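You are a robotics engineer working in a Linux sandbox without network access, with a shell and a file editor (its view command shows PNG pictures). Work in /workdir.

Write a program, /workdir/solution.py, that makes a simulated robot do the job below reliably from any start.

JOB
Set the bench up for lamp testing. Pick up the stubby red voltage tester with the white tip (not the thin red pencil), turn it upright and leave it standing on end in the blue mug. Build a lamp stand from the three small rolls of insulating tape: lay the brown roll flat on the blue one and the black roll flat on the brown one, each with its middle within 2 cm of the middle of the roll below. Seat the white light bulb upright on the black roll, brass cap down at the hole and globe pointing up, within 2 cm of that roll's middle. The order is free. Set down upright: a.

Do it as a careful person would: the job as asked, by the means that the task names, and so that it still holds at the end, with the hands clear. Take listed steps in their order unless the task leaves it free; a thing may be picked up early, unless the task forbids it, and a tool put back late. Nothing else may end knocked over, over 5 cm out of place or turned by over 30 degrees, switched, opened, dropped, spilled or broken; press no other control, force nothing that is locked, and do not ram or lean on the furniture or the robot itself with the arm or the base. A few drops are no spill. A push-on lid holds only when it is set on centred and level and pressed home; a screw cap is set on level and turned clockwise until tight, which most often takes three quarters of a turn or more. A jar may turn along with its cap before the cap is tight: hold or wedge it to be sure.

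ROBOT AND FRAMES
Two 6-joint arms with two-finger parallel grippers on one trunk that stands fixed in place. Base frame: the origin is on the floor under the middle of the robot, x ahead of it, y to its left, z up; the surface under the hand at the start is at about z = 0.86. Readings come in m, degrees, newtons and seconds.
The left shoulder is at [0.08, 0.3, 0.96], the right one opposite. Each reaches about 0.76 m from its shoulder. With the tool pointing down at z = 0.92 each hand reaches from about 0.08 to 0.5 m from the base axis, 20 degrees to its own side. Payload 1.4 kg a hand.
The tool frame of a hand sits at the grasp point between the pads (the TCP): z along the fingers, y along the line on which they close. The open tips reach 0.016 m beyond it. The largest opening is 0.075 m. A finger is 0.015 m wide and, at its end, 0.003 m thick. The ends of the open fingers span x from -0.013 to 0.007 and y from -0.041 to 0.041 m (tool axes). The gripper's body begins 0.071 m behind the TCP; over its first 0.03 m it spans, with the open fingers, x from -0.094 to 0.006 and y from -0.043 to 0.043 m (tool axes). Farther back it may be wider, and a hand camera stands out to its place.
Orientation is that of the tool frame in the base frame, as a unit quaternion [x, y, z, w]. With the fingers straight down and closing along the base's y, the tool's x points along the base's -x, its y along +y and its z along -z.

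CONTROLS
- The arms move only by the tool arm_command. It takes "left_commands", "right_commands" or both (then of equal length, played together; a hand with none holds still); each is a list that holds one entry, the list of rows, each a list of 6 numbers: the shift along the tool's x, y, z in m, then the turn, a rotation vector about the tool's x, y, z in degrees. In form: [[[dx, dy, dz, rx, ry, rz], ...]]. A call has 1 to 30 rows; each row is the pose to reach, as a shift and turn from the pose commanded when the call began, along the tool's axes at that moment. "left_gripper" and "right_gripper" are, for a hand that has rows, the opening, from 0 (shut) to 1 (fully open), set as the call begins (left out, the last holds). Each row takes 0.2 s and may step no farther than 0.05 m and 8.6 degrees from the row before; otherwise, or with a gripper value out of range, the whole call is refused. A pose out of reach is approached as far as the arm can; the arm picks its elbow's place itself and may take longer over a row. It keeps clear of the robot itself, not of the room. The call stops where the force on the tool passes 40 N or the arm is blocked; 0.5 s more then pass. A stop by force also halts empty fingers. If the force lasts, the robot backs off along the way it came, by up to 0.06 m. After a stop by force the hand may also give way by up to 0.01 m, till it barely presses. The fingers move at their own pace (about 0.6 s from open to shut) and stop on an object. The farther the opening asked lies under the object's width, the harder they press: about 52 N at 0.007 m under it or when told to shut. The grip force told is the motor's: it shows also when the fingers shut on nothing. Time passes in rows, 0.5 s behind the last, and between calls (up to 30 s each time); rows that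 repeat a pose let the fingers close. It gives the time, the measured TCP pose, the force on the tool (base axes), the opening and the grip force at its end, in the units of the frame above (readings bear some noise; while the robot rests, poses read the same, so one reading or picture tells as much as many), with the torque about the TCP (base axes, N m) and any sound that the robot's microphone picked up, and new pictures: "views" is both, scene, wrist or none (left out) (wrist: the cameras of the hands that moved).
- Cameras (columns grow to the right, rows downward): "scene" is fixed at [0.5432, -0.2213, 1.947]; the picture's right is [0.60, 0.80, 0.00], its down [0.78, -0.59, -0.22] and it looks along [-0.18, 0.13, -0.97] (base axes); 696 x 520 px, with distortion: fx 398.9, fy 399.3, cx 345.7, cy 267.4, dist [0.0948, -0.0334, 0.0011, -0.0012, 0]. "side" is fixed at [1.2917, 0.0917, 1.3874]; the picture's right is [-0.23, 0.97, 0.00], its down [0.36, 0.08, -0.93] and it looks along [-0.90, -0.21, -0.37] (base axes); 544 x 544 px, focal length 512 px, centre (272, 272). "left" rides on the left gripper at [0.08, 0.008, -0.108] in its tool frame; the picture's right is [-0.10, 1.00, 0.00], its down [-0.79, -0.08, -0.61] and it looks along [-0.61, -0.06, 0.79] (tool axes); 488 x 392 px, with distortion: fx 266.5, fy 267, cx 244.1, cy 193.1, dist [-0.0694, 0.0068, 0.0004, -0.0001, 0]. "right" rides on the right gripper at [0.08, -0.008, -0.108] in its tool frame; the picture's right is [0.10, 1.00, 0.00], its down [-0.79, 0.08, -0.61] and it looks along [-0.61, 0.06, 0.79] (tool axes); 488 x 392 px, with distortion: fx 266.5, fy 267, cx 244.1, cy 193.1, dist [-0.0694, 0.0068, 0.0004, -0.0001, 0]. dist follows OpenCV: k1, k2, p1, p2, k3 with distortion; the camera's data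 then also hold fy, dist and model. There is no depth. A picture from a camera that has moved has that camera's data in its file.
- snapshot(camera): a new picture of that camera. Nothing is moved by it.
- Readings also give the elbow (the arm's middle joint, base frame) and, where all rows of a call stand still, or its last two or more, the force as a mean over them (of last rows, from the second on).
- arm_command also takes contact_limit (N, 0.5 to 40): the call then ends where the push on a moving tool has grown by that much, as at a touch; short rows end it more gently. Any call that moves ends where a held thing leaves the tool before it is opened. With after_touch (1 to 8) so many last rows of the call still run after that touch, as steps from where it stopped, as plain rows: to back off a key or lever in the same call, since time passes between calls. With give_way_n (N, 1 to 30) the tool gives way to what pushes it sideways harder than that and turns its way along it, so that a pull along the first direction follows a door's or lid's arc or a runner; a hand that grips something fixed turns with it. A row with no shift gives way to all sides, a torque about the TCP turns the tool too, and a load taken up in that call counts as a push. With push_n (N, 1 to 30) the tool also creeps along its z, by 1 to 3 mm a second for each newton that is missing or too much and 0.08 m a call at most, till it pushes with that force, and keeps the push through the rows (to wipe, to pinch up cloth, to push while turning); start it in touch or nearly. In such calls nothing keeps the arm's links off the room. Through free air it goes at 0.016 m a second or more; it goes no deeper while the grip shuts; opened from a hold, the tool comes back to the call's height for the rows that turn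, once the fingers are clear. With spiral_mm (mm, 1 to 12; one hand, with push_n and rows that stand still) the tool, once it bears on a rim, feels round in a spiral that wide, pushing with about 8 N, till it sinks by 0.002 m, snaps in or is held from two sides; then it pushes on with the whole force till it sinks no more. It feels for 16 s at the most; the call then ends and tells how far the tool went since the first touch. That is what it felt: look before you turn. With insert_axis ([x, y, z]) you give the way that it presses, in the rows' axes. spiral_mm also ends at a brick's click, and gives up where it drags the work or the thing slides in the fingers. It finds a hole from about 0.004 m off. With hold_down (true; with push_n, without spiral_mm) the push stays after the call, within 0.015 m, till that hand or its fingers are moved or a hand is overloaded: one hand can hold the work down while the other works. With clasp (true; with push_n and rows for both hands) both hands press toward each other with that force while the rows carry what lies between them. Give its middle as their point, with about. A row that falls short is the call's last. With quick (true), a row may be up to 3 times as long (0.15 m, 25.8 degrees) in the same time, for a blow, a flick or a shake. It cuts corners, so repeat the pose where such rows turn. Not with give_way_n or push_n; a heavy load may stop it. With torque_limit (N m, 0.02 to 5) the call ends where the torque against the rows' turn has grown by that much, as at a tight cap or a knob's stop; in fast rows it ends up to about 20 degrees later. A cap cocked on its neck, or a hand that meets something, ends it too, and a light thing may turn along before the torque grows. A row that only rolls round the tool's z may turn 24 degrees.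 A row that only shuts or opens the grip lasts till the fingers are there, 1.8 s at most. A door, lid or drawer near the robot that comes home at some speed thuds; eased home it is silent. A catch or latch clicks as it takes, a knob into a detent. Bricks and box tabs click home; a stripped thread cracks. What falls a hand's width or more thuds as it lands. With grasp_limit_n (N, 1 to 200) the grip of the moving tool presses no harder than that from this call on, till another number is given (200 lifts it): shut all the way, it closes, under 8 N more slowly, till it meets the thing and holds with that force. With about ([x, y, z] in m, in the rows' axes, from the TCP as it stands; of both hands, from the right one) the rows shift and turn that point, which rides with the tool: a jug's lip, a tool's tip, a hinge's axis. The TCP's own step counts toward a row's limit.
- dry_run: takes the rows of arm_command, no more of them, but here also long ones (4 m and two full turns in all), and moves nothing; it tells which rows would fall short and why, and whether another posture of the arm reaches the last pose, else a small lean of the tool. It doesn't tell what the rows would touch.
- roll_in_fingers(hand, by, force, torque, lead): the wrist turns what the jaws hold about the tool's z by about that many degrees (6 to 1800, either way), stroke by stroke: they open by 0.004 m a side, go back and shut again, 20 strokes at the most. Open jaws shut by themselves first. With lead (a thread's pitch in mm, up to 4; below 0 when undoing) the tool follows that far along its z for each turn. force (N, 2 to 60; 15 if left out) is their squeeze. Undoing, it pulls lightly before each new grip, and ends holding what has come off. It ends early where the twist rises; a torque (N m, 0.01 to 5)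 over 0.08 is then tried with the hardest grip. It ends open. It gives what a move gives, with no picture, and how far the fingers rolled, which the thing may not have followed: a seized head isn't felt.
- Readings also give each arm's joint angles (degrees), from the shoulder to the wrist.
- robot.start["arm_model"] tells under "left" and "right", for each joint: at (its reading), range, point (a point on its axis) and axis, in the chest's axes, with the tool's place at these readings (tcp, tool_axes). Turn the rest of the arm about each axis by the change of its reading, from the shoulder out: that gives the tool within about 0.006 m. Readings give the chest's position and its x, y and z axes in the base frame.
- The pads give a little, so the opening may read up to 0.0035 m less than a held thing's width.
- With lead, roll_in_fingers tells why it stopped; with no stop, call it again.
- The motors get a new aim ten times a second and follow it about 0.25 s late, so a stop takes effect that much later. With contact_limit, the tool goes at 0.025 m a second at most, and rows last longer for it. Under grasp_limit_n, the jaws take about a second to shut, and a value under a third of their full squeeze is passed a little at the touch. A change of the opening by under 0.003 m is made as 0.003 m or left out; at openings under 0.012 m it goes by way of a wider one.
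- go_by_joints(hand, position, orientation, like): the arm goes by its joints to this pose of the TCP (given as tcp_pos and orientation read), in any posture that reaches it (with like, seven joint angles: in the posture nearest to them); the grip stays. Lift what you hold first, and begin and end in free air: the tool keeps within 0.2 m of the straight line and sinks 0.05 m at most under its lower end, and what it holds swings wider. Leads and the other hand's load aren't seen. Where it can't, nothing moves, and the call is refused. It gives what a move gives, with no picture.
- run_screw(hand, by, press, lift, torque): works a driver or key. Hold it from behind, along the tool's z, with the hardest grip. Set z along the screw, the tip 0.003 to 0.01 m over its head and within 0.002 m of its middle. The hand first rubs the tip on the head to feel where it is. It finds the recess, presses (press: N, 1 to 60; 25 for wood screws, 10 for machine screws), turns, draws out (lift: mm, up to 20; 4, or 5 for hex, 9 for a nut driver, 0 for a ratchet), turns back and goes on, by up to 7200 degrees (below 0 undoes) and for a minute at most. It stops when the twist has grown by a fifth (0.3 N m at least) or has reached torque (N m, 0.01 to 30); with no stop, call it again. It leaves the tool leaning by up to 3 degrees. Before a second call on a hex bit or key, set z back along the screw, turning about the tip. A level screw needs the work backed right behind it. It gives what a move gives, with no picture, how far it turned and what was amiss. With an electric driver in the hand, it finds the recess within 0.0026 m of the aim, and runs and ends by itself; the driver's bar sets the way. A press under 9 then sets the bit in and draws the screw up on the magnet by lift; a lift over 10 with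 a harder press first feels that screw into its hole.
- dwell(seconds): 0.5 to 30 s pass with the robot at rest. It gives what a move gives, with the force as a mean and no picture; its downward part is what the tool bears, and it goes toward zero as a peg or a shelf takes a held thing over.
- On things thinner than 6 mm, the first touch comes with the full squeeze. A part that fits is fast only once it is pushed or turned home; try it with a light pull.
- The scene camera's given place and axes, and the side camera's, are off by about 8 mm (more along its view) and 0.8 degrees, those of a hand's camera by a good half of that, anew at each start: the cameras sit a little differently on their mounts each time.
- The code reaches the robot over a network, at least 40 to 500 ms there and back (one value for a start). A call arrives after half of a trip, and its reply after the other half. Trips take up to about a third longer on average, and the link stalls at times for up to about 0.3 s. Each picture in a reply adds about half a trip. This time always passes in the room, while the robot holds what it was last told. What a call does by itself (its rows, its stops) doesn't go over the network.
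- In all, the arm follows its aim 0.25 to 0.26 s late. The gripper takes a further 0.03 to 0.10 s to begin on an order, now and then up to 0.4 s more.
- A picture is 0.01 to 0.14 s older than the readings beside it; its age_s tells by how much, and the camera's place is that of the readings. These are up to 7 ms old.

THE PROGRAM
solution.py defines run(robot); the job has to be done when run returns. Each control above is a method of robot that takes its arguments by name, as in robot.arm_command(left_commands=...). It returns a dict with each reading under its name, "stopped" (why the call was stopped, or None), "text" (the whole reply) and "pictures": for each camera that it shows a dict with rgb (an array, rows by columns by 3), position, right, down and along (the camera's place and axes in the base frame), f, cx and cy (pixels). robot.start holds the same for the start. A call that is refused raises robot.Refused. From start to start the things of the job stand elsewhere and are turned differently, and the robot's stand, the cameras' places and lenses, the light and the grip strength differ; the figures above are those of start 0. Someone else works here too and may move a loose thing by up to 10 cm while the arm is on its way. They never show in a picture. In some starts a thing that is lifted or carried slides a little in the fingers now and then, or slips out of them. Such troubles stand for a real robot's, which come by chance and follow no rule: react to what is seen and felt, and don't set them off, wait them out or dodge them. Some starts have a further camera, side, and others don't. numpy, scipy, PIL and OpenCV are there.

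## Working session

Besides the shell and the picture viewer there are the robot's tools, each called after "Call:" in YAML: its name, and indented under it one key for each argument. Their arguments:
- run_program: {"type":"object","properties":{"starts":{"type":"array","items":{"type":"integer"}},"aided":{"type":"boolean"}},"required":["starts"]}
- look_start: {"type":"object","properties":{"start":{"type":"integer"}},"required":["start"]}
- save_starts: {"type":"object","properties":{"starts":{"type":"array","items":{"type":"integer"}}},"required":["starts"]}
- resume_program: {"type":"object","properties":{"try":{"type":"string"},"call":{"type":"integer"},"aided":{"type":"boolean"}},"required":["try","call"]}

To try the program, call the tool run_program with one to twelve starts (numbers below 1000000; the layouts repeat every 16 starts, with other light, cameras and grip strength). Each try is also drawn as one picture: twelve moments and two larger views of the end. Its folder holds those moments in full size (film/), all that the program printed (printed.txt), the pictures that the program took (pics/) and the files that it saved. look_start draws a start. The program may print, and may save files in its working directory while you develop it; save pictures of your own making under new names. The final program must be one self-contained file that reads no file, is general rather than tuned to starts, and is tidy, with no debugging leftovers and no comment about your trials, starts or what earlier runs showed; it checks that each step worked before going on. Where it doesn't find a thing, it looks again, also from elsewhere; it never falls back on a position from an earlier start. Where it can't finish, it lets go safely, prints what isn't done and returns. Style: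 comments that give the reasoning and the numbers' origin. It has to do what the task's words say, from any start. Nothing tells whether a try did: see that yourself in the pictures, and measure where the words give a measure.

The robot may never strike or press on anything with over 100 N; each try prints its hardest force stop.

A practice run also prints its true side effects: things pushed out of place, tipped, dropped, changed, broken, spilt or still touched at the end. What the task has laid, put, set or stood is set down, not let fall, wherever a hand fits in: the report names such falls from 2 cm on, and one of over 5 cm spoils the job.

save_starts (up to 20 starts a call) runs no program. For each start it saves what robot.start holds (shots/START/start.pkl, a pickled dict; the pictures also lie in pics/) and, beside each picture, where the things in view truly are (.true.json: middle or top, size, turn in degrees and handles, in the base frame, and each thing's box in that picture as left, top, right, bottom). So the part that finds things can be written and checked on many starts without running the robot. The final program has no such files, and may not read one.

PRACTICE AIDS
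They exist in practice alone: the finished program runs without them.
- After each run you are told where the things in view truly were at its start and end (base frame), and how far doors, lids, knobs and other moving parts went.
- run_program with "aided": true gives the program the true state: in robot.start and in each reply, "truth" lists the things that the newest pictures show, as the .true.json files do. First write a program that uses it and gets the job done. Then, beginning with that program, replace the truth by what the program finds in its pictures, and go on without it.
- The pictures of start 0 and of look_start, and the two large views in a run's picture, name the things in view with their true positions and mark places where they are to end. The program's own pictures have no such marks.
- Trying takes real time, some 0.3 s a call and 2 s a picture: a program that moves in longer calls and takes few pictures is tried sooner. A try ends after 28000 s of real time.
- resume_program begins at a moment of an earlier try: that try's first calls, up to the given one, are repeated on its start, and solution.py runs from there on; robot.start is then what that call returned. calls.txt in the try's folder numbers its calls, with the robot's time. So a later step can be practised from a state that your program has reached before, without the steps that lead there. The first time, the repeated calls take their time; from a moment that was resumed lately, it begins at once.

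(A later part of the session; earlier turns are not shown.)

```bash
cd /workdir; sed -n 625,1135p solution.py
```

```text
# ----------------------------------------------------------------------------- a hand

class Trouble(Exception):
    """A step did not go as planned. The bench is then surveyed anew and the step begun again."""


OPEN = 0.075                               # the largest opening
PAD = np.array([-0.002, 0.0, 0.006])       # the middle of the fingers' last 2 cm, in the tool frame
# Friction makes each joint trail its command by about these degrees: half the play that its reading
# shows between a slow move there and back. The shoulder also sags a little under the arm's weight.
TRAIL = np.array([0.15, 0.55, 0.2, 0.2, 0.22, 0.22])
SAG = np.array([0.0, 0.2, 0.0, 0.0, 0.0, 0.0])
FINGER_BALLS = 6                           # so many of the first balls below may come down to the bench


def hand_balls(width):
    """Balls (x, y, z, radius) in the tool frame that enclose fingers, body, camera and wrist."""
    y = width / 2
    paired = [(-0.001, y + 0.002, 0.008, 0.008), (-0.008, y + 0.004, -0.012, 0.014),
              (-0.014, y + 0.006, -0.036, 0.02), (-0.01, y + 0.015, -0.063, 0.02),
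              (-0.046, y + 0.011, -0.052, 0.022), (-0.082, y + 0.017, -0.058, 0.02),
              (-0.025, 0.035, -0.1, 0.033), (-0.065, 0.035, -0.1, 0.033), (0.083, 0.012, -0.117, 0.022)]
    single = [(0.04, 0.0, -0.135, 0.025), (-0.044, 0.0, -0.16, 0.045)]
    return np.array([(x, side * y, z, r) for x, y, z, r in paired for side in (-1, 1)] + single)


def placed(balls, pose):
    """Balls of a frame, in the frame in which that has this pose."""
    return np.c_[pose.apply(balls[:, :3]), balls[:, 3]]


class Hand:
    """One arm with its gripper and camera. Its poses are those in the bench's frame, which is
    the base frame as the scene camera sees it. The motors' readings are off from that by an
    `error`, which each look at known things brings up to date."""

    def __init__(self, robot, name):
        self.robot, self.name = robot, name
        self.arm = Arm(robot.start, name)
        self.shot, self.wood = robot.start["pictures"][name], None
        self.mount, self.mount_score, self.gallery = nominal_mount(name), 0.0, [self.shot]
        self.load, self.hold = None, None        # the held thing's name and its pose in the tool frame
        self.note(robot.start)
        self.error = np.zeros(6)                 # a shift, and a twist in radians about the wrist
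        # Its covariance: readings and scene camera together are off by some 15 mm and 3 degrees.
        self.doubt, self.doubt_at = np.diag([0.015] * 3 + [math.radians(3)] * 3) ** 2, self.reading
        self.stand_still()
        # Swung aside and drawn in, the arm hides nothing of the bench from the scene camera.
        self.parking = self.arm.from_polar([65 if name == "left" else -65, 0.3, TABLE + 0.16, 15, 0, 0])

    def note(self, reply):
        """Takes this hand's readings from a reply."""
        self.reading = Pose(reply[self.name + "_tcp_pos"],
                            Rotation.from_quat(reply[self.name + "_orientation"]).as_matrix())
        self.width, self.angles = reply[self.name + "_gripper_width"], reply[self.name + "_joint angles"]

    def stand_still(self):
        """Takes the pose as read for the one commanded."""
        self.aim = self.reading        # the pose last commanded, from which rows count
        self.wish = self.reading       # the same before friction was allowed for
        self.lead = np.zeros(6)        # how far each joint's command is ahead of the wish
        self.lag = np.zeros(3)         # what the wish has to add to the goal, as settling found out

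    def regain_aim(self):
        """After a call that ended early it is not known from which pose rows count, and a degree
        of that makes a centimetre across the bench. A move by joints to where the hand is sets it."""
        self.stand_still()
        with contextlib.suppress(self.robot.Refused):
            self.note(self.robot.go_by_joints(hand=self.name, position=self.aim.p.tolist(), like=list(self.angles),
                                              orientation=Rotation.from_matrix(self.aim.R).as_quat().tolist()))

    def grow_doubt(self):
        """The errors change with the posture: by a few per cent of each move and turn. Being a few
        millimetres and degrees in any posture, they cannot change by much more than that."""
        moved = np.linalg.norm(self.reading.p - self.doubt_at.p)
        turned = np.linalg.norm(turn_vector(self.reading.R @ self.doubt_at.R.T))
        metres = min(0.002 + 0.025 * moved + 0.008 * turned, 0.008)
        radians = min(0.005 + 0.03 * moved + 0.03 * turned, 0.04)
        self.doubt, self.doubt_at = self.doubt + np.diag([metres] * 3 + [radians] * 3) ** 2, self.reading

    def twist_axes(self, pose):
        """The twist comes mostly from the wrist's joints, so it turns and pitches with the wrist."""
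        head = self.arm.head_to(pose.apply(-Arm.WRIST_TO_TCP))
        return about(2, head) @ about(1, -wrist_angles(pose.R, head)[0])

    def with_error(self, pose, error):
        R = turn(self.twist_axes(pose) @ error[3:]) @ pose.R
        return Pose(pose.p + error[:3] + (R - pose.R) @ Arm.WRIST_TO_TCP, R)

    @property
    def pose(self):
        return self.with_error(self.reading, self.error)

    def as_read(self, pose):
        """What the motors read when the hand is at this pose."""
        return self.with_error(pose, -self.error)

    def influence(self, point):
        """How a change of the error shifts and turns what the camera sees at this point: a 6 x 6 matrix."""
        axes, lever = self.twist_axes(self.reading), point - self.pose.apply(-Arm.WRIST_TO_TCP)
        return np.block([[np.eye(3), np.cross(axes.T, lever).T], [np.zeros((3, 3)), axes]])

    def correct(self, shift):
        self.error = self.error + np.r_[shift, np.zeros(3)]

    def slack(self, pose):
        return self.arm.slack(self.as_read(pose))

    def spare_reach(self, pose):
        return self.arm.joints(self.as_read(pose))[1]

    def within_reach(self, pose):
        """The pose, if need be tipped back about the bottom of its load, 3 degrees at a time. That
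        adds reach, and takes the wrist's pitch off its stop."""
        pivot = pose.p.copy()
        if self.load:
            pivot[2] = (pose @ self.hold).apply(SHAPES[self.load].corners())[:, 2].min()
        tip_back = Pose(pivot, turn(math.radians(3) * level(self.arm.head_to(pivot) - 90))) @ Pose(-pivot)
        for _ in range(15):
            q, spare = self.arm.joints(self.as_read(pose))
            if spare < 0.014 or q[3] > Arm.HIGH[3] - 4:
                pose = tip_back @ pose
        return pose

    def balls(self, pose, width=None):
        """Balls that enclose the hand at this pose, the motor of its swing joint and the forearm."""
        q = self.arm.joints(pose)[0]
        elbow, wrist, _ = self.arm.links(q)
        motor = pose.apply(-Arm.WRIST_TO_TCP - about(2, -q[5]) @ [0.055, 0.0, 0.0])
        arm = np.c_[np.vstack([motor, np.linspace(wrist, elbow, 5)]), [0.036] + [0.045] * 5]
        return np.vstack([placed(hand_balls(self.width if width is None else width), pose), arm])

    def command(self, path, **options):
        """One call through these poses, given as read. Raises Trouble if it ends early or the load is lost."""
        back = self.aim.inverse()
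        rows = [[*(back @ pose).p.tolist(), *np.degrees(turn_vector((back @ pose).R)).tolist()] for pose in path]
        try:
            reply = self.robot.arm_command(**{self.name + "_commands": [rows]}, **options)
        except self.robot.Refused as refusal:
            self.wish = self.aim
            raise Trouble(f"a move was refused: {refusal}") from refusal
        before, self.aim = self.width, path[-1]
        self.note(reply)
        stopped = reply["stopped"] or ("a pose was out of reach" if "out of reach" in reply["text"] else "")
        if stopped:
            self.regain_aim()
        if self.load and (self.width < 0.5 * before or "left the tool" in stopped):
            lost, self.load = self.load, None
            raise Trouble(f"the {lost} slipped out of the fingers")
        if stopped:
            raise Trouble(f"the {self.name} arm did not get there ({stopped})")
        return reply

    def move(self, *goals, step=0.025):
        """Goes through the goals. Each joint's command leads by its trail, on the side it turns to."""
        wishes = [self.wish]
        for goal in goals:
            wishes += self.arm.between(wishes[-1], self.as_read(goal).shifted(self.lag), step)
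        angles, path = [self.arm.joints(wish)[0] for wish in wishes], []
        for before, q in zip(angles, angles[1:] + angles[-1:]):
            self.lead = np.clip(self.lead + 8 * (q - before), -TRAIL, TRAIL)      # it changes sides within 0.15 degrees
            path.append(self.arm.links(np.clip(q + self.lead - SAG, Arm.LOW + 1, Arm.HIGH - 1))[2])
        self.wish = wishes[-1]
        for first in range(0, len(path), 30):        # a call takes 30 rows
            self.command(path[first:first + 30])

    def settle(self, goal, height=(-0.002, 0.002), tries=4):
        """Goes slowly to the goal, then adds what is still missing to the wish, till the hand is
        within 1.2 mm along the jaws, 2.5 mm across them and in the given range of height. The
        addition is capped, so that the soft arm presses only lightly on whatever stops it early."""
        jaws = unit(goal.R[:, 1] * [1, 1, 0])
        axes = np.array([jaws, np.cross(UP, jaws), UP])
        low, high = np.array([[-0.0012, -0.0025, height[0]], [0.0012, 0.0025, height[1]]])
        self.move(goal, step=0.007)
        for _ in range(tries):
            off = axes @ (self.pose.p - goal.p)
            off *= (off < low) | (off > high)
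            if not off.any():
                break
            self.lag = np.clip(self.lag - off @ axes, -0.018, 0.018)
            self.move(goal, step=0.003)

    def grip(self, width, **options):
        """Sets the opening. Three rows at rest cover the 0.6 s that the fingers take."""
        self.command([self.aim] * 3, **{self.name + "_gripper": width / OPEN}, **options)

    def shoot(self):
        """Takes a new picture. The first ones with open fingers also serve to measure the camera's
        mount, till the fingertips fit well."""
        self.shot = self.command([self.aim], views="wrist")["pictures"][self.name]
        self.grow_doubt()
        if self.mount_score < 0.65 and self.width > OPEN - 0.002 and len(self.gallery) < 5:
            self.gallery.append(self.shot)
            mount, score = measure_mount(self.name, self.gallery, OPEN)
            if score > max(self.mount_score, 0.35):
                self.mount, self.mount_score = mount, score

    def picture(self):
        """The last picture, without the parts that the hand itself covers."""
        picture = Picture(self.shot, self.pose @ self.mount, self.wood, shade=0.9)
        self.wood = picture.wood
        for part in finger_parts(self.width) + [GRIPPER_BODY]:
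            picture.block(self.pose.apply(part))
        return picture


# ----------------------------------------------------------------------------- the bench

ROLLS = ("blue roll", "brown roll", "black roll")
# A 4 cm grid over all of the bench that the arms reach.
WORK_AREA = list(itertools.product(np.arange(0.3, 0.87, 0.04), np.arange(-0.58, 0.59, 0.04)))
# A thing in full view scores 0.6 to 1, its look-alikes no more than 0.35. Where it is expected,
# half hidden by fingers or against a cluttered room, a score of 0.3 confirms it.
SURE, SEEN, CONFIRMED = 0.6, 0.45, 0.3
NEARBY = 0.14        # someone may move a thing by 10 cm; the rest is one step of the grid


def is_upright(pose):
    return pose.R[2, 2] > 0.7


def rest_poses(name, places, z, fallen, spins=(0, 90, 180, 270), step=12):
    """The ways in which a thing may rest at these places: as it belongs, or fallen over too."""
    shape, poses = SHAPES[name], []
    for x, y in places:
        if name != "tester":
            poses.append(standing(x, y, z))
        if name == "tester" or (fallen and shape.lying):
            poses += [lying(shape, x, y, head, spin) for head in range(0, 360, step)
                      for spin in (spins if name == "tester" and fallen else (0,))]
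    return poses


def fit_slack(pose, metres, height, degrees):
    """How far a fit may stray: a lying thing may also have any heading."""
    turns = [degrees, degrees, 0.01] if is_upright(pose) else np.where(abs(pose.R[2]) > 0.7, 10, degrees)
    return [metres, metres, height, *turns]


class Bench:
    """Where the things are, and the looks that keep this up to date."""

    def __init__(self, robot, hands):
        self.robot, self.hands = robot, hands
        self.things = {}
        self.scene, self.bare = None, None      # the last picture of the whole bench, and its bare wood
        self.handled = set()                    # things that may have fallen, and so may lie in any way
        self.front = math.inf                   # the least x of any thing so far: the bench ends close before it

    # ------------------------------------------------------------------ what follows from the poses

    def loose(self):
        """The things that rest in the open: not held, not under another and not in the mug."""
        held = [hand.load for hand in self.hands]
        return [name for name in self.things if name not in held and not self.above(name)
                and not (name == "tester" and is_upright(self.things[name]))]

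    def above(self, name):
        """The things that rest on a roll."""
        base, held = self.things[name], [hand.load for hand in self.hands]
        return [other for other, pose in self.things.items() if name in ROLLS and other not in held
                and apart(pose.p, base.p) < 0.045 and pose.p[2] > base.p[2] + 0.6 * ROLL_H]

    def below(self, name):
        """The rolls that a thing rests on, from the top down."""
        rolls = [roll for roll in ROLLS if roll in self.things and name in self.above(roll)]
        return sorted(rolls, key=lambda roll: -self.things[roll].p[2])

    def at_rest(self, name, pose):
        """The pose in which a thing found about here would rest: level, on the bench or a roll."""
        shape, centre = SHAPES[name], middle(SHAPES[name], pose)
        if not is_upright(pose):
            spin = -90 * round(heading(pose.R[2]) / 90) if name == "tester" else 0
            return lying(shape, *centre[:2], heading(pose.R[:, 2]), spin)
        higher = self.above(name) if name in self.things and apart(self.things[name].p, centre) < 0.02 else []
        tops = [self.things[other].p[2] + ROLL_H for other in ROLLS if other != name and other in self.things
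                and other not in higher and apart(self.things[other].p, centre) < ROLL_R
                and all(hand.load != other for hand in self.hands)]
        return Pose([*centre[:2], max(tops, default=TABLE)], about(2, heading(pose.R[:, 0])))

    def balls(self, but=()):
        """Balls that fill the things which stand on the bench, to keep clear of."""
        held = [hand.load for hand in self.hands]
        balls = [[[0.0, 0.0, 0.0, 0.0]]]       # never empty
        balls += [placed(SHAPES[name].balls, pose) for name, pose in self.things.items()
                  if name not in but and name not in held]
        if "tester" in self.things and "tester" not in held and is_upright(self.things["tester"]):
            balls.append(placed(ring(0.025, 0.125, 0.03, 6), self.things["mug"]))     # it may lean any way
        return np.vstack(balls)

    def is_bare(self, points):
        """Whether the scene camera last saw bare wood at all these points of the bench."""
        at = self.scene.pixels(self.scene.project(points))
        return self.bare[at].min() > 0.4

    # ------------------------------------------------------------------ the scene camera

    def survey(self, reach=None):
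        """Finds the things in the scene picture: all of them anywhere, with the arms parked, or the
        loose ones within `reach`. One that is not seen keeps its place. Returns those seen."""
        picture = Picture(self.robot.snapshot(camera="scene")["pictures"]["scene"])
        for hand in self.hands:
            for ball in hand.balls(hand.pose):
                picture.block(drum((ball[3] + 0.02, 0.0))[::4] + ball[:3])
        seen = []
        for name in self.loose() if reach else SHAPES:
            if name == "tester" and not reach and self.red_in_mug(picture):
                self.things[name] = self.things["mug"].shifted(MUG_FLOOR * UP)
            elif pose := self.locate(picture, name, reach):
                self.update(picture, name, pose)
            elif reach and self.is_gone(picture, name):
                raise Trouble(f"the {name} has been moved")
            else:
                continue
            seen.append(name)
        self.front = min([self.front] + [pose.p[0] for pose in self.things.values()])
        if not reach:
            self.scene, self.bare = picture, cv2.medianBlur(picture.colours["wood"], 5) * picture.clear
        return seen

    def locate(self, picture, name, reach):
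        """A thing's pose in the scene picture, or None. It may merely be hidden, so it is taken to
        be elsewhere only if its noted place is bare, or if the find is a sure one."""
        known, shape = self.things.get(name), SHAPES[name]
        pose, score, gone = None, 0.0, True
        if known and not (name == "tester" and is_upright(known)):
            pose, score = search(picture, shape, [known], 0.01, fit_slack(known, 0.02, 0.001, 0.1), known)
            gone = self.is_gone(picture, name)
        if score < SURE:
            places = [place for place in WORK_AREA if not reach or apart(place, middle(shape, known)) < reach]
            other, better = self.find(picture, name, places, TABLE, 0.021, 0.001, 0.1)
            if better > max(score + 0.1, SEEN if gone else SURE):
                return other
        return pose if score > (SURE if reach else SEEN) else None

    def update(self, picture, name, pose):
        """The scene camera has the last word on a thing that it sees over 1 cm from its noted place.
        The hands may have aligned themselves by that place, so their doubt grows, most along the miss."""
        sight_line = picture.pose.p - middle(SHAPES[name], pose)
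        rise = self.at_rest(name, pose).p[2] - pose.p[2]      # if it turns out to rest on a roll, or not
        pose = self.at_rest(name, pose.shifted(sight_line * rise / sight_line[2]))
        known, ends = self.things.get(name), along_axis(0.0, SHAPES[name].height)
        if known is None or np.linalg.norm(known.apply(ends) - pose.apply(ends), axis=1).max() > 0.01:
            self.things[name] = self.turned_to_handle(picture, pose) if name == "mug" else pose
            miss = np.r_[(pose.p - (known or pose).p)[:2], np.zeros(4)]
            for hand in self.hands:
                hand.doubt = hand.doubt + np.diag([0.008, 0.008, 0, 0, 0, 0]) ** 2 + np.outer(miss, miss) / 9

    def is_gone(self, picture, name):
        """Whether the picture shows bare wood over most of a thing's noted place."""
        at = picture.pixels(picture.project(self.things[name].apply(SHAPES[name].balls[:, :3])))
        return (picture.colours["wood"] * picture.clear)[at].mean() > 0.6

    def find(self, picture, name, places, z, span, height, degrees):
        """The best fit of a thing resting near any of these places. Nothing is known of it but its
        looks, so nearly all of it has to be in view."""
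        guesses = rest_poses(name, places, z, name in self.handled)
        groups = [[pose for pose in guesses if is_upright(pose) == up] for up in (True, False)]
        return max((search(picture, SHAPES[name], group, span, fit_slack(group[0], 0.02, height, degrees), in_view=0.8)
                    for group in groups if group), key=lambda result: result[1], default=(None, 0.0))

    @staticmethod
    def turned_to_handle(picture, mug):
        """The handle is the blue that sticks out of the mug's outline."""
        body = cv2.convexHull(picture.project(mug.apply(SHAPES["mug"].corners())).astype(np.float32))

        def evidence(pose):
            uv = picture.project(pose.apply(HANDLE))
            outside = np.array([cv2.pointPolygonTest(body, tuple(p), True) < -1.5 for p in uv.tolist()])
            at = picture.pixels(uv)
            return (outside * picture.clear[at] * (picture.colours["glazed"][at] - 0.4)).sum()

        return max([mug] + [Pose(mug.p, about(2, head)) for head in range(0, 360, 6)], key=evidence)

    def red_in_mug(self, picture):
        """Whether the tester's red shows in the mug's mouth. Even its bare end would fill 5 % of it."""
        if "mug" not in self.things:
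            return False
        x, y = np.meshgrid(*[np.arange(-MUG_R, MUG_R, 0.002)] * 2)
        mouth = np.c_[x.ravel(), y.ravel(), np.full(x.size, MUG_H)][np.hypot(x, y).ravel() < 0.9 * MUG_R]
        return picture.colours["red"][picture.pixels(picture.project(self.things["mug"].apply(mouth)))].mean() > 0.01

    # ------------------------------------------------------------------ the hands' cameras

    def view(self, hand, name=None, without=()):
        """The hand's last picture, less what hides the named thing: the load, things that are
        clearly nearer to the camera, and those listed."""
        picture, poses = hand.picture(), dict(self.things)
        if hand.load:
            poses[hand.load] = hand.pose @ hand.hold
        away = {other: np.linalg.norm(middle(SHAPES[other], pose) - picture.pose.p) for other, pose in poses.items()}
        for other, pose in poses.items():
            nearer = away[other] < away.get(name, 0.0) - 0.04 and not (other == "tester" and is_upright(pose))
            if other != name and (other == hand.load or nearer or other in without):
                for corners, _ in SHAPES[other].parts:
                    picture.block(pose.apply(corners))
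        return picture

    def check_hold(self, hand):
        """Measures how the held thing sits in the fingers: it settles as they shut, and may slide
        along them or swing between the pads. Where the picture does not tell, the last hold stays."""
        picture, shape = self.view(hand, hand.load), HELD[hand.load]
        tool, pad = hand.pose, Pose(PAD)
        guesses = [tool @ pad @ Pose([0, 0, d], about(1, degrees)) @ pad.inverse() @ hand.hold
                   for d in (0.0, -0.007, 0.007) for degrees in (0, -10, 10, -20, 20)]
        slack = [0.008] * 3 + [6, 6, 2 if shape.details else 0.01]
        pose, score = search(picture, shape, guesses, 0.012, slack, tool @ hand.hold)
        # Against a cluttered room a fit that is not sure has to beat the last hold by half.
        if score < np.clip(1.5 * match(picture, shape, tool @ hand.hold, 0.3)[0], CONFIRMED, SURE):
            return
        hold = tool.inverse() @ pose
        slide = (hold @ hand.hold.inverse()).apply(PAD) - PAD
        if abs(slide[1]) < 0.004 and np.linalg.norm(slide) < 0.02:      # not into a pad, nor past its 2 cm
            hand.hold = hold

    def sight(self, hand, picture, name, leeway=0.0):
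        """Fits a thing near where it should be: within three deviations of the hand's alignment."""
        known = self.things[name]
        influence = hand.influence(middle(SHAPES[name], known))
        deviations = np.sqrt((influence @ hand.doubt @ influence.T).diagonal())
        error, twist = np.clip(leeway + deviations[:3].max(), 0.005, 0.014), deviations[3:5].max()
        guesses = [known.shifted(d * error * picture.pose.R[:, 2]) for d in (0.0, -0.8, 0.8, -1.6, 1.6)]
        slack = fit_slack(known, 1.6 * error, 1.6 * error, 1.2 + math.degrees(twist))
        return search(picture, SHAPES[name], guesses, 3 * error, slack, known)

    def look_at(self, hand, name, around=False):
        """Looks for a thing in the hand's last picture, where it should be or also all around that,
        aligns the hand by it and by the others in view, and notes where it is. Returns how far it
        lies from where it was thought to be, or None if it is not seen."""
        picture, shape, known = self.view(hand, name), SHAPES[name], self.things[name]
        pose, score = self.sight(hand, picture, name)
        if around and score < SURE:
            steps = np.arange(-0.12, 0.121, 0.03)       # someone may have moved it by 10 cm
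            places = [middle(shape, known)[:2] + (x, y) for x in steps for y in steps]
            other, better = self.find(picture, name, places, known.p[2], 0.018, 0.02, 6.0)
            pose, score = (other, better) if better > max(score + 0.15, SURE) else (pose, score)
        if score < CONFIRMED:
            return None
        if score < SEEN:       # too poor a view to measure anything by
            return 0.0 if np.linalg.norm(middle(shape, pose) - middle(shape, known)) < 0.012 else None
        sightings = {}
        for other in self.loose():
            if other != name and np.linalg.norm(self.things[other].p - picture.pose.p) < 0.4:
                sightings[other] = self.sight(hand, picture, other)
        before = hand.pose
        self.align(hand, {name: pose, **{other: seen for other, (seen, score) in sightings.items() if score > 0.7}})
        self.accept(hand, name, hand.pose @ before.inverse() @ pose)
        return apart(middle(shape, known), middle(shape, self.things[name]))

    def inspect(self, hand, pile):
        """Measures in one picture how the things of a pile, named from the top down, lie to each
        other. The lowest one that is seen keeps its noted place."""
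        noted, seen = dict(self.things), []
        for name in pile:
            pose, score = self.sight(hand, self.view(hand, name, seen), name, leeway=0.0 if seen else 0.004)
            if score < (SEEN if len(seen) > 1 else CONFIRMED):
                break
            self.things[name] = pose
            seen.append(name)
        if not seen:
            raise Trouble(f"the {pile[0]} is not where it was set down")
        shift = (noted[seen[-1]].p - self.things[seen[-1]].p) * (len(seen) > 1)
        for name in seen[1:]:
            self.things[name] = Pose([*(self.things[name].p + shift)[:2], noted[name].p[2]])
        hand.correct(shift)
        self.accept(hand, pile[0], self.things[pile[0]].shifted(shift))

    def scan(self, hand, name):
        """Searches all of the bench that the hand's camera shows."""
        if name in self.things and self.look_at(hand, name) is not None:
            return True
        pose, score = self.find(self.view(hand), name, WORK_AREA, TABLE, 0.024, 0.015, 4.0)
        if score > SURE:
            self.things[name] = self.at_rest(name, pose)
        return score > SURE

    def align(self, hand, sightings):
        """Kalman update of the hand's error: the things that it sees should be level, at their
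        height and at their known places. A miss of over three deviations means that the thing
        itself has changed, and does not count. A fit is good to about 2 mm and 2 % of its distance."""
        step = np.zeros(6)
        for name, pose in sightings.items():
            shape, known = SHAPES[name], self.things[name]
            centre = middle(shape, pose)
            miss, distance = middle(shape, known) - centre, np.linalg.norm(centre - hand.pose.p)
            moves, turns = np.split(hand.influence(centre), 2)
            tilt = np.cross(pose.R @ self.at_rest(name, pose).R.T @ UP, UP)
            measures = [(turns[:2], tilt[:2], math.radians(shape.tilt_error + 5 * distance))]
            if is_upright(known) == is_upright(pose):
                measures += [(moves[axes], miss[axes], 0.002 + 0.02 * distance) for axes in (slice(2, 3), slice(2))]
            for rows, value, error in measures:
                surprise = value - rows @ step
                weight = np.linalg.inv(rows @ hand.doubt @ rows.T + error ** 2 * np.eye(len(rows)))
                if surprise @ weight @ surprise < 3.2 ** 2:
                    gain = hand.doubt @ rows.T @ weight
                    step, hand.doubt = step + gain @ surprise, hand.doubt - gain @ rows @ hand.doubt
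        hand.error = hand.error + step

    def accept(self, hand, name, pose):
        """Notes a thing's pose. If it is nearly at rest, it is; the height left over is the hand's error.
        A roll that does not lie flat is propped on another, and so leans by 16 degrees at least."""
        shape, rest = SHAPES[name], self.at_rest(name, pose)
        rise = middle(shape, rest)[2] - middle(shape, pose)[2]
        if abs(rise) < 0.012 and angle_between(pose.R[:, 2], rest.R[:, 2]) < (12 if name in ROLLS else 6):
            hand.correct(rise * UP)
            pose = rest
        if name == "mug":
            pose = Pose(pose.p, self.things[name].R)
        self.things[name] = pose
```

```bash
cd /workdir; sed -n 1135,1432p solution.py
```

```text
# ----------------------------------------------------------------------------- planning

@dataclass
class Grip:
    """How a kind of thing is held: always across its axis, `height` above its foot."""
    height: float
    width: float
    opening: float
    force: float         # newtons
    entry: float         # from this far back the open fingers are clear of it
    lean: float          # the angle between fingers and axis that shows it best to the camera
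    flat: bool = False   # whether the pads meet flat sides

    def creep(self, slew):
        """Jaws that come slewed to flat sides turn the thing square about the edge of a pad, and so
        end nearer to its tip: by half its width and a finger's thickness, times the slew's tangent."""
        return self.flat * (self.width / 2 + 0.003) * abs(math.tan(math.radians(slew)))


# A roll is taken low, with the tips just off its underside. The bulb is taken gently at its
# widest ring. The tester is taken far from its switch, and so near the tip that the fingers
# stay above the mug's rim while its butt stands on the mug's floor.
ROLL_GRIP = Grip(0.0145, 2 * ROLL_R, OPEN, 25.0, 0.04, 25.0)
GRIPS = {"brown roll": ROLL_GRIP, "black roll": ROLL_GRIP, "blue roll": ROLL_GRIP,
         "bulb": Grip(BULB_WAIST - 0.002, 2 * BULB_R, OPEN, 15.0, 0.06, 30.0),
         "tester": Grip(0.104, TESTER_W - 0.002, 0.040, 45.0, 0.04, 80.0, flat=True)}
BASES = {"tester": "mug", "brown roll": "blue roll", "black roll": "brown roll", "bulb": "black roll"}
# A grip's style: the angle between the fingers and the thing's axis, and the side that the camera is on.
STYLES = [(lean, flip) for lean in range(0, 151, 5) for flip in (0, 180)]
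SAFE_HEIGHT = TABLE + MUG_H + 0.02      # above the mug and the bulb, wherever they may have been put
SPINS = np.arange(0, 360, 5)            # the sides from which a hand may come at a thing
SPIN_AXES = np.array([about(2, spin) for spin in SPINS])


@dataclass
class Plan:
    cost: float
    name: str
    hand: Hand
    grasp: Pose          # the tool in the thing's frame
    stop: Pose = None    # where the thing is laid down first, if one grip cannot do the step


def nominal_grasp(name, style):
    """The tool in the thing's frame: fingers at `lean` to its axis, camera toward its foot or flipped."""
    return Pose([0.0, 0.0, GRIPS[name].height], tool_axes(0, style[0], 0, style[1])) @ Pose(-PAD)


def entry_pose(name, tool, share=1.0):
    """Where the last straight move onto a thing begins. It comes in at a slant of at least 48
    degrees, so that a round thing which is a little off is funnelled in, not landed on."""
    slant = max(0.0, 48 - angle_between(tool.R[:, 2], -UP))
    return tool.shifted(-share * GRIPS[name].entry * tool.R @ about(1, -slant) @ UP)


def hover_height(name, stop):
    """How far over its goal a load is brought: 2 cm, and the tester 3 cm over the mug's rim."""
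    return (MUG_H - MUG_FLOOR + 0.03 if name == "tester" and stop is None else 0.02) * UP


def opening_for(name, grasp):
    """Jaws that do not come square to the thing's axis need more room."""
    return min(OPEN, GRIPS[name].opening + 0.1 * abs(grasp.R[2, 1]))


def gaps_between(balls, others):
    """For each ball, the room to the nearest of the others."""
    return (cdist(balls[:, :3], others[:, :3]) - others[:, 3]).min(1) - balls[:, 3]


def is_in_sight(eye, points, balls):
    """For each point, whether the line to it from the eye passes all the balls."""
    lines, centres = points - eye, balls[:, :3] - eye
    lengths = np.linalg.norm(lines, axis=1, keepdims=True)
    along = lines @ centres.T / lengths
    hit = ((centres ** 2).sum(1) - along ** 2 < balls[:, 3] ** 2) & (along > 0) & (along < lengths)
    return ~hit.any(1)


class Planner:
    """Chooses grips, viewpoints and ways that are within reach and clear of the things. The costs
    of grips are scaled so that each awkwardness (a joint near its stop, a ball of the hand that
    nearly touches, jaws 15 degrees off level) adds about 1; what cannot be done costs infinity."""

    def __init__(self, bench):
        self.bench = bench
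        self.failed = []         # tool poses that a hand could not get to, for whatever reason
        self.blind = []          # places from which a hand did not see what it expected

    @staticmethod
    def gaps(hand, pose, obstacles, width=None):
        """For each ball of the hand, the room left to the things and to the bench."""
        balls = hand.balls(pose, width)
        below = balls[:, 2] - balls[:, 3] - TABLE
        below[:FINGER_BALLS] = 1.0
        return np.minimum(below, gaps_between(balls, obstacles))

    def room(self, hand, pose, obstacles):
        """The least room that the hand and what it holds have."""
        room = self.gaps(hand, pose, obstacles).min()
        if hand.load:
            balls = placed(SHAPES[hand.load].balls, pose @ hand.hold)
            room = min(room, gaps_between(balls, obstacles).min(), (balls[:, 2] - balls[:, 3]).min() - TABLE)
        return room

    def strain(self, hand, poses, obstacles, width, least_slack):
        """A cost for working at these poses: nearness to the arm's limits, to things and to failed grips."""
        cost = sum(4 * ramp(np.linalg.norm(turn_vector(tool.R @ poses[0].R.T)), 0.6, 0.2)
                   for tool in self.failed if apart(tool.p, poses[0].p) < 0.025)
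        for pose in poses:
            slack = hand.slack(pose)
            if slack < least_slack:
                return math.inf
            gaps = self.gaps(hand, pose, obstacles, width)
            if gaps.min() < 0.0:
                return math.inf
            cost += ramp(slack, 22, 2) ** 2 + (ramp(gaps, 0.03, 0.0) ** 3).sum()
        swing, roll = hand.arm.polar(poses[0])[4:]
        return cost + (swing / 50) ** 2 + (roll / 150) ** 2

    # ------------------------------------------------------------------ grips

    def picks(self, hand, name, pose, styles, slews=(0,)):
        """The cheapest way to take the thing at this pose in each style: {style: (cost, grasp)}.
        The jaws may come slewed to a lying thing; they then turn it square as they shut."""
        shape, grip, obstacles = SHAPES[name], GRIPS[name], self.bench.balls(but=[name])
        floor, pivot = max(TABLE, pose.apply(shape.corners())[:, 2].min()), pose.apply(grip.height * UP)
        best = {}
        for style, slew in itertools.product(styles, slews):
            nominal = nominal_grasp(name, style)
            slewed = Pose(pivot - grip.creep(slew) * pose.R[:, 2], about(2, slew)) @ Pose(-pivot) @ pose
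            axes = pose.R @ SPIN_AXES @ nominal.R
            usable = (axes[:, 2, 2] < -0.3) & (abs(axes[:, 2, 1]) < 0.36)     # from above, jaws about level
            if is_upright(pose):
                usable &= SPINS % 10 == 0
            for spin in SPIN_AXES[usable]:
                tool = slewed @ Pose(np.zeros(3), spin) @ nominal
                opening = opening_for(name, pose.inverse() @ tool)
                lift = max(0.0, floor + 0.003 - tool.apply(np.vstack(finger_parts(opening)))[:, 2].min())
                tool = tool.shifted(lift * UP)       # the tips stay 3 mm above what the thing rests on
                if lift < 0.010:
                    cost = (self.strain(hand, [tool, entry_pose(name, tool)], obstacles, opening, 6)
                            + (lift / 0.005) ** 2 + (tool.R[2, 1] / 0.25) ** 2 + (slew / 20) ** 2
                            + ((style[0] - grip.lean) / 50) ** 2)
                    if cost < best.get(style, [math.inf])[0]:
                        best[style] = (cost, pose.inverse() @ tool)
        return best

    def goals(self, name, stop=None):
        """The poses in which the thing may be set down, for a hand that comes along their x."""
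        if stop is not None:
            spins = SPINS[::2] if is_upright(stop) else (0, 180)
            return [stop @ Pose(np.zeros(3), about(2, spin)) for spin in spins]
        base = self.bench.things[BASES[name]].p
        if name == "tester":
            # Its rounded butt gives it no sure stand, so it is leant away from the hand or toward
            # it, and then has only a centimetre to tip before it rests on the rim.
            foot = base + (MUG_FLOOR + 0.001) * UP
            return [Pose(foot + 0.002 * way * level(head), about(2, head) @ about(1, 7 * way))
                    for head in SPINS[::2] for way in (1, -1)]
        return [Pose(base + ROLL_H * UP, axes) for axes in SPIN_AXES[::2]]

    def placing(self, hand, name, hold, stop=None, least_slack=6):
        """The cheapest way to set down a thing that is held like this: (cost, tool pose)."""
        grasp, obstacles = hold.inverse(), self.bench.balls(but=[name])
        grasp = Pose(np.zeros(3), about(2, 90 - heading(grasp.R[:, 1]))) @ grasp
        best = (math.inf, None)
        for tool in (goal @ grasp for goal in self.goals(name, stop)):
            cost = self.strain(hand, [tool, entry_pose(name, tool)], obstacles, GRIPS[name].opening, least_slack)
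            if cost < best[0] and tool.R[2, 2] < 0.15:
                cost += ramp(hand.spare_reach(tool.shifted(hover_height(name, stop))), 0.03, -0.02)
                best = min(best, (cost, tool), key=lambda entry: entry[0])
        return best

    def is_crowded(self, name, plan):
        """Whether the bulb, which a light touch knocks over, comes within 15 mm of the hand in this
        plan, or stands near enough to be the reason why there is none."""
        things = self.bench.things
        if plan is None:
            return min(apart(things["bulb"].p, things[other].p) for other in (name, BASES[name])) < 0.15
        tools = [things[name] @ plan.grasp, self.placing(plan.hand, name, plan.grasp.inverse(), plan.stop, 0)[1]]
        balls = np.vstack([plan.hand.balls(pose) for tool in tools if tool for pose in (tool, entry_pose(name, tool))])
        return gaps_between(balls, placed(SHAPES["bulb"].balls, things["bulb"])).min() < 0.015

    def stops(self, name, pose):
        """Bare places on the bench, within 30 cm and 5 cm clear of the other things, where the
        thing could be laid down."""
        shape, others = SHAPES[name], self.bench.balls(but=[name])
        centre, steps, own = middle(shape, pose), np.arange(-0.28, 0.281, 0.04), placed(shape.balls, pose)
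        around, front = drum((0.04, TABLE), (0.015, TABLE))[::6], self.bench.front - 0.02
        for x, y in itertools.product(centre[0] + steps, centre[1] + steps):
            if apart((x, y), centre) > 0.3 or not front < x < 0.75:      # no hand lays it down farther out
                continue
            for stop in rest_poses(name, [(x, y)], TABLE, not is_upright(pose), (0,), 20):
                balls = placed(shape.balls, stop)
                if balls[:, 0].min() > front and (cdist(balls[:, :2], others[:, :2]) - others[:, 3]).min() > 0.05:
                    margin = (balls[:, None, :3] * [1, 1, 0] + around).reshape(-1, 3)
                    margin = margin[(cdist(margin[:, :2], own[:, :2]) - own[:, 3]).min(1) > 0.012]
                    if self.bench.is_bare(margin):
                        yield stop

    def plan(self, name, hands, aside=False):
        """The best way for one of these hands to do the step with one grip, or else the first half
        of two grips, of which either hand may do the second. `aside` only puts the thing away."""
        pose = self.bench.things[name]
        holds = {style: nominal_grasp(name, style).inverse() for style in STYLES}
        slews = (0,) if is_upright(pose) else range(-45, 46, 15)
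        starts = {(hand, style): pick for hand in hands
                  for style, pick in self.picks(hand, name, pose, STYLES, slews).items()}
        ends = {(hand, style): 0.0 if aside else self.placing(hand, name, holds[style])[0]
                for hand in self.bench.hands for style in STYLES}
        plans = [] if aside else [Plan(cost + ends[key], name, key[0], grasp) for key, (cost, grasp) in starts.items()]
        # Two grips cost at least 2 more than the best setting down, so they are worked out only if one is awkward.
        if starts and min((plan.cost for plan in plans), default=math.inf) > min(ends.values()) + 4:
            easy_starts = sorted(starts, key=lambda key: starts[key][0])[:8]
            easy_ends = sorted((key for key in ends if key[1][0] % 20 == 0 and ends[key] < 5), key=ends.get)[:5]
            ranked = []
            for stop in self.stops(name, pose):
                seconds = [cost + ends[hand, style] for hand, style in easy_ends
                           for cost, _ in self.picks(hand, name, stop, [style]).values()]
                second = min(seconds, default=50 * stop.p[0])       # failing that, at least nearer
                if aside:          # out of the way of the hand's camera, which stands out 16 cm
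                    second += 5 * ramp(min(apart(stop.p, other.p) for other in self.bench.things.values()
                                           if other is not pose), 0.2, 0.1)
                ranked.append((2 + second + 3 * apart(stop.p, pose.p), stop))     # a second grip is a risk too
            for rest, stop in sorted(ranked, key=lambda entry: entry[0]):
                for hand, style in easy_starts:
                    cost, grasp = starts[hand, style]
                    if cost + rest < min((plan.cost for plan in plans), default=math.inf):
                        cost += rest + self.placing(hand, name, holds[style], stop)[0]
                        plans.append(Plan(cost, name, hand, grasp, stop))
        return min((plan for plan in plans if plan.cost < math.inf), key=lambda plan: plan.cost, default=None)

    # ------------------------------------------------------------------ viewpoints and ways

    def viewpoint(self, hand, near, names, margin=0.0, floor=TABLE):
        """A pose close to `near`, with the whole hand above `floor`, from which its camera has the
        named things in view, past the fingers, the load and the other things, even if they are
        `margin` off. A roll is best seen from above. The cost is in metres of detour."""
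        bench = self.bench
        picture, obstacles, others = bench.view(hand), bench.balls(), bench.balls(but=names + bench.below(names[0]))
        corners = np.vstack([bench.things[name].apply(SHAPES[name].corners()[::7]) for name in names])
        corners = (corners[:, None] + drum((margin + 0.006, 0.0))[::9]).reshape(-1, 3)
        tops = [bench.things[name].p + ROLL_H * UP for name in names if name in ROLLS]
        start, now, ranked = hand.arm.polar(near), hand.pose, []
        dips = np.arange(-15, max(31, start[3] - 20), 15)      # a level hand may have to dip far to see the bench
        for back, side, up, dip in itertools.product(np.arange(0, 0.19, 0.03), np.arange(-0.12, 0.13, 0.04),
                                                     np.arange(-0.03, 0.16, 0.03), dips):
            pose = hand.arm.from_polar(start + [math.degrees(side / start[1]), -back, up, -dip, 0, 0])
            if hand.slack(pose) < 6 or self.lowest(hand, pose) < floor:
                continue
            eye = (pose @ hand.mount).p
            seen = picture.clear[picture.pixels(picture.project((now @ pose.inverse()).apply(corners)))]
            hidden = 1 - (seen * is_in_sight(eye, corners, others)).mean()
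            glancing = ramp(angle_between(unit(eye - tops[0]), UP), 60, 80) if tops else 0.0
            cost = math.hypot(back, side, up) + 0.0015 * abs(dip) + 0.5 * (hidden + hidden ** 3) + 0.1 * glancing
            cost += sum(0.5 * ramp(np.linalg.norm(pose.p - place), 0.06, 0.0) for place in self.blind)
            if hand.load:      # should it slip out, it is to fall a short way, and onto the bench
                cost += up + 5 * max(0.0, bench.front + 0.04 - middle(SHAPES[hand.load], pose @ hand.hold)[0])
            ranked.append((cost, pose))
        for _, pose in sorted(ranked, key=lambda entry: entry[0]):
            if self.room(hand, pose, obstacles) > 0.02:
                return pose
        raise Trouble(f"there is no clear view of the {names[0]}")

    @staticmethod
    def lowest(hand, pose):
        """The height of the lowest point of the hand and its load."""
        balls = placed(hand_balls(hand.width), pose)
        if hand.load:
            balls = np.vstack([balls, placed(SHAPES[hand.load].balls, pose @ hand.hold)])
        return (balls[:, 2] - balls[:, 3]).min()

    def way(self, hand, goal):
        """Waypoints to the goal: straight if that is clear, else up, across and down. A load stays
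        as low as it can. An empty hand goes far only above the mug and the bulb, as they may
        have been moved since they were seen."""
        start, obstacles = hand.pose, self.bench.balls()
        far = not hand.load and apart(start.p, goal.p) > 0.2
        ends = [(pose.p, self.room(hand, pose, obstacles) - 0.002) for pose in (start, goal)]
        ranked = []
        for floor in np.arange(SAFE_HEIGHT if far else TABLE, TABLE + 0.24, 0.02):
            points = [hand.within_reach(pose.shifted(max(0.0, floor - self.lowest(hand, pose)) * UP))
                      for pose in (start, goal)] if floor > TABLE else []
            points = [start] + points + [goal]
            path = [pose for a, b in zip(points, points[1:]) for pose in hand.arm.between(a, b, 0.015)]
            # 2.5 cm of room, but near its ends a way cannot have much more than they have.
            spare = min(self.room(hand, pose, obstacles)
                        - min(0.025, *(room + 0.3 * np.linalg.norm(pose.p - p) for p, room in ends)) for pose in path)
            if spare >= 0:
                return points[1:]
            ranked.append((spare - 0.02 * (floor - TABLE), points[1:]))
        spare, points = max(ranked, key=lambda entry: entry[0])
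        if spare < -0.02:
            raise Trouble("there is no clear way")
        return points
```

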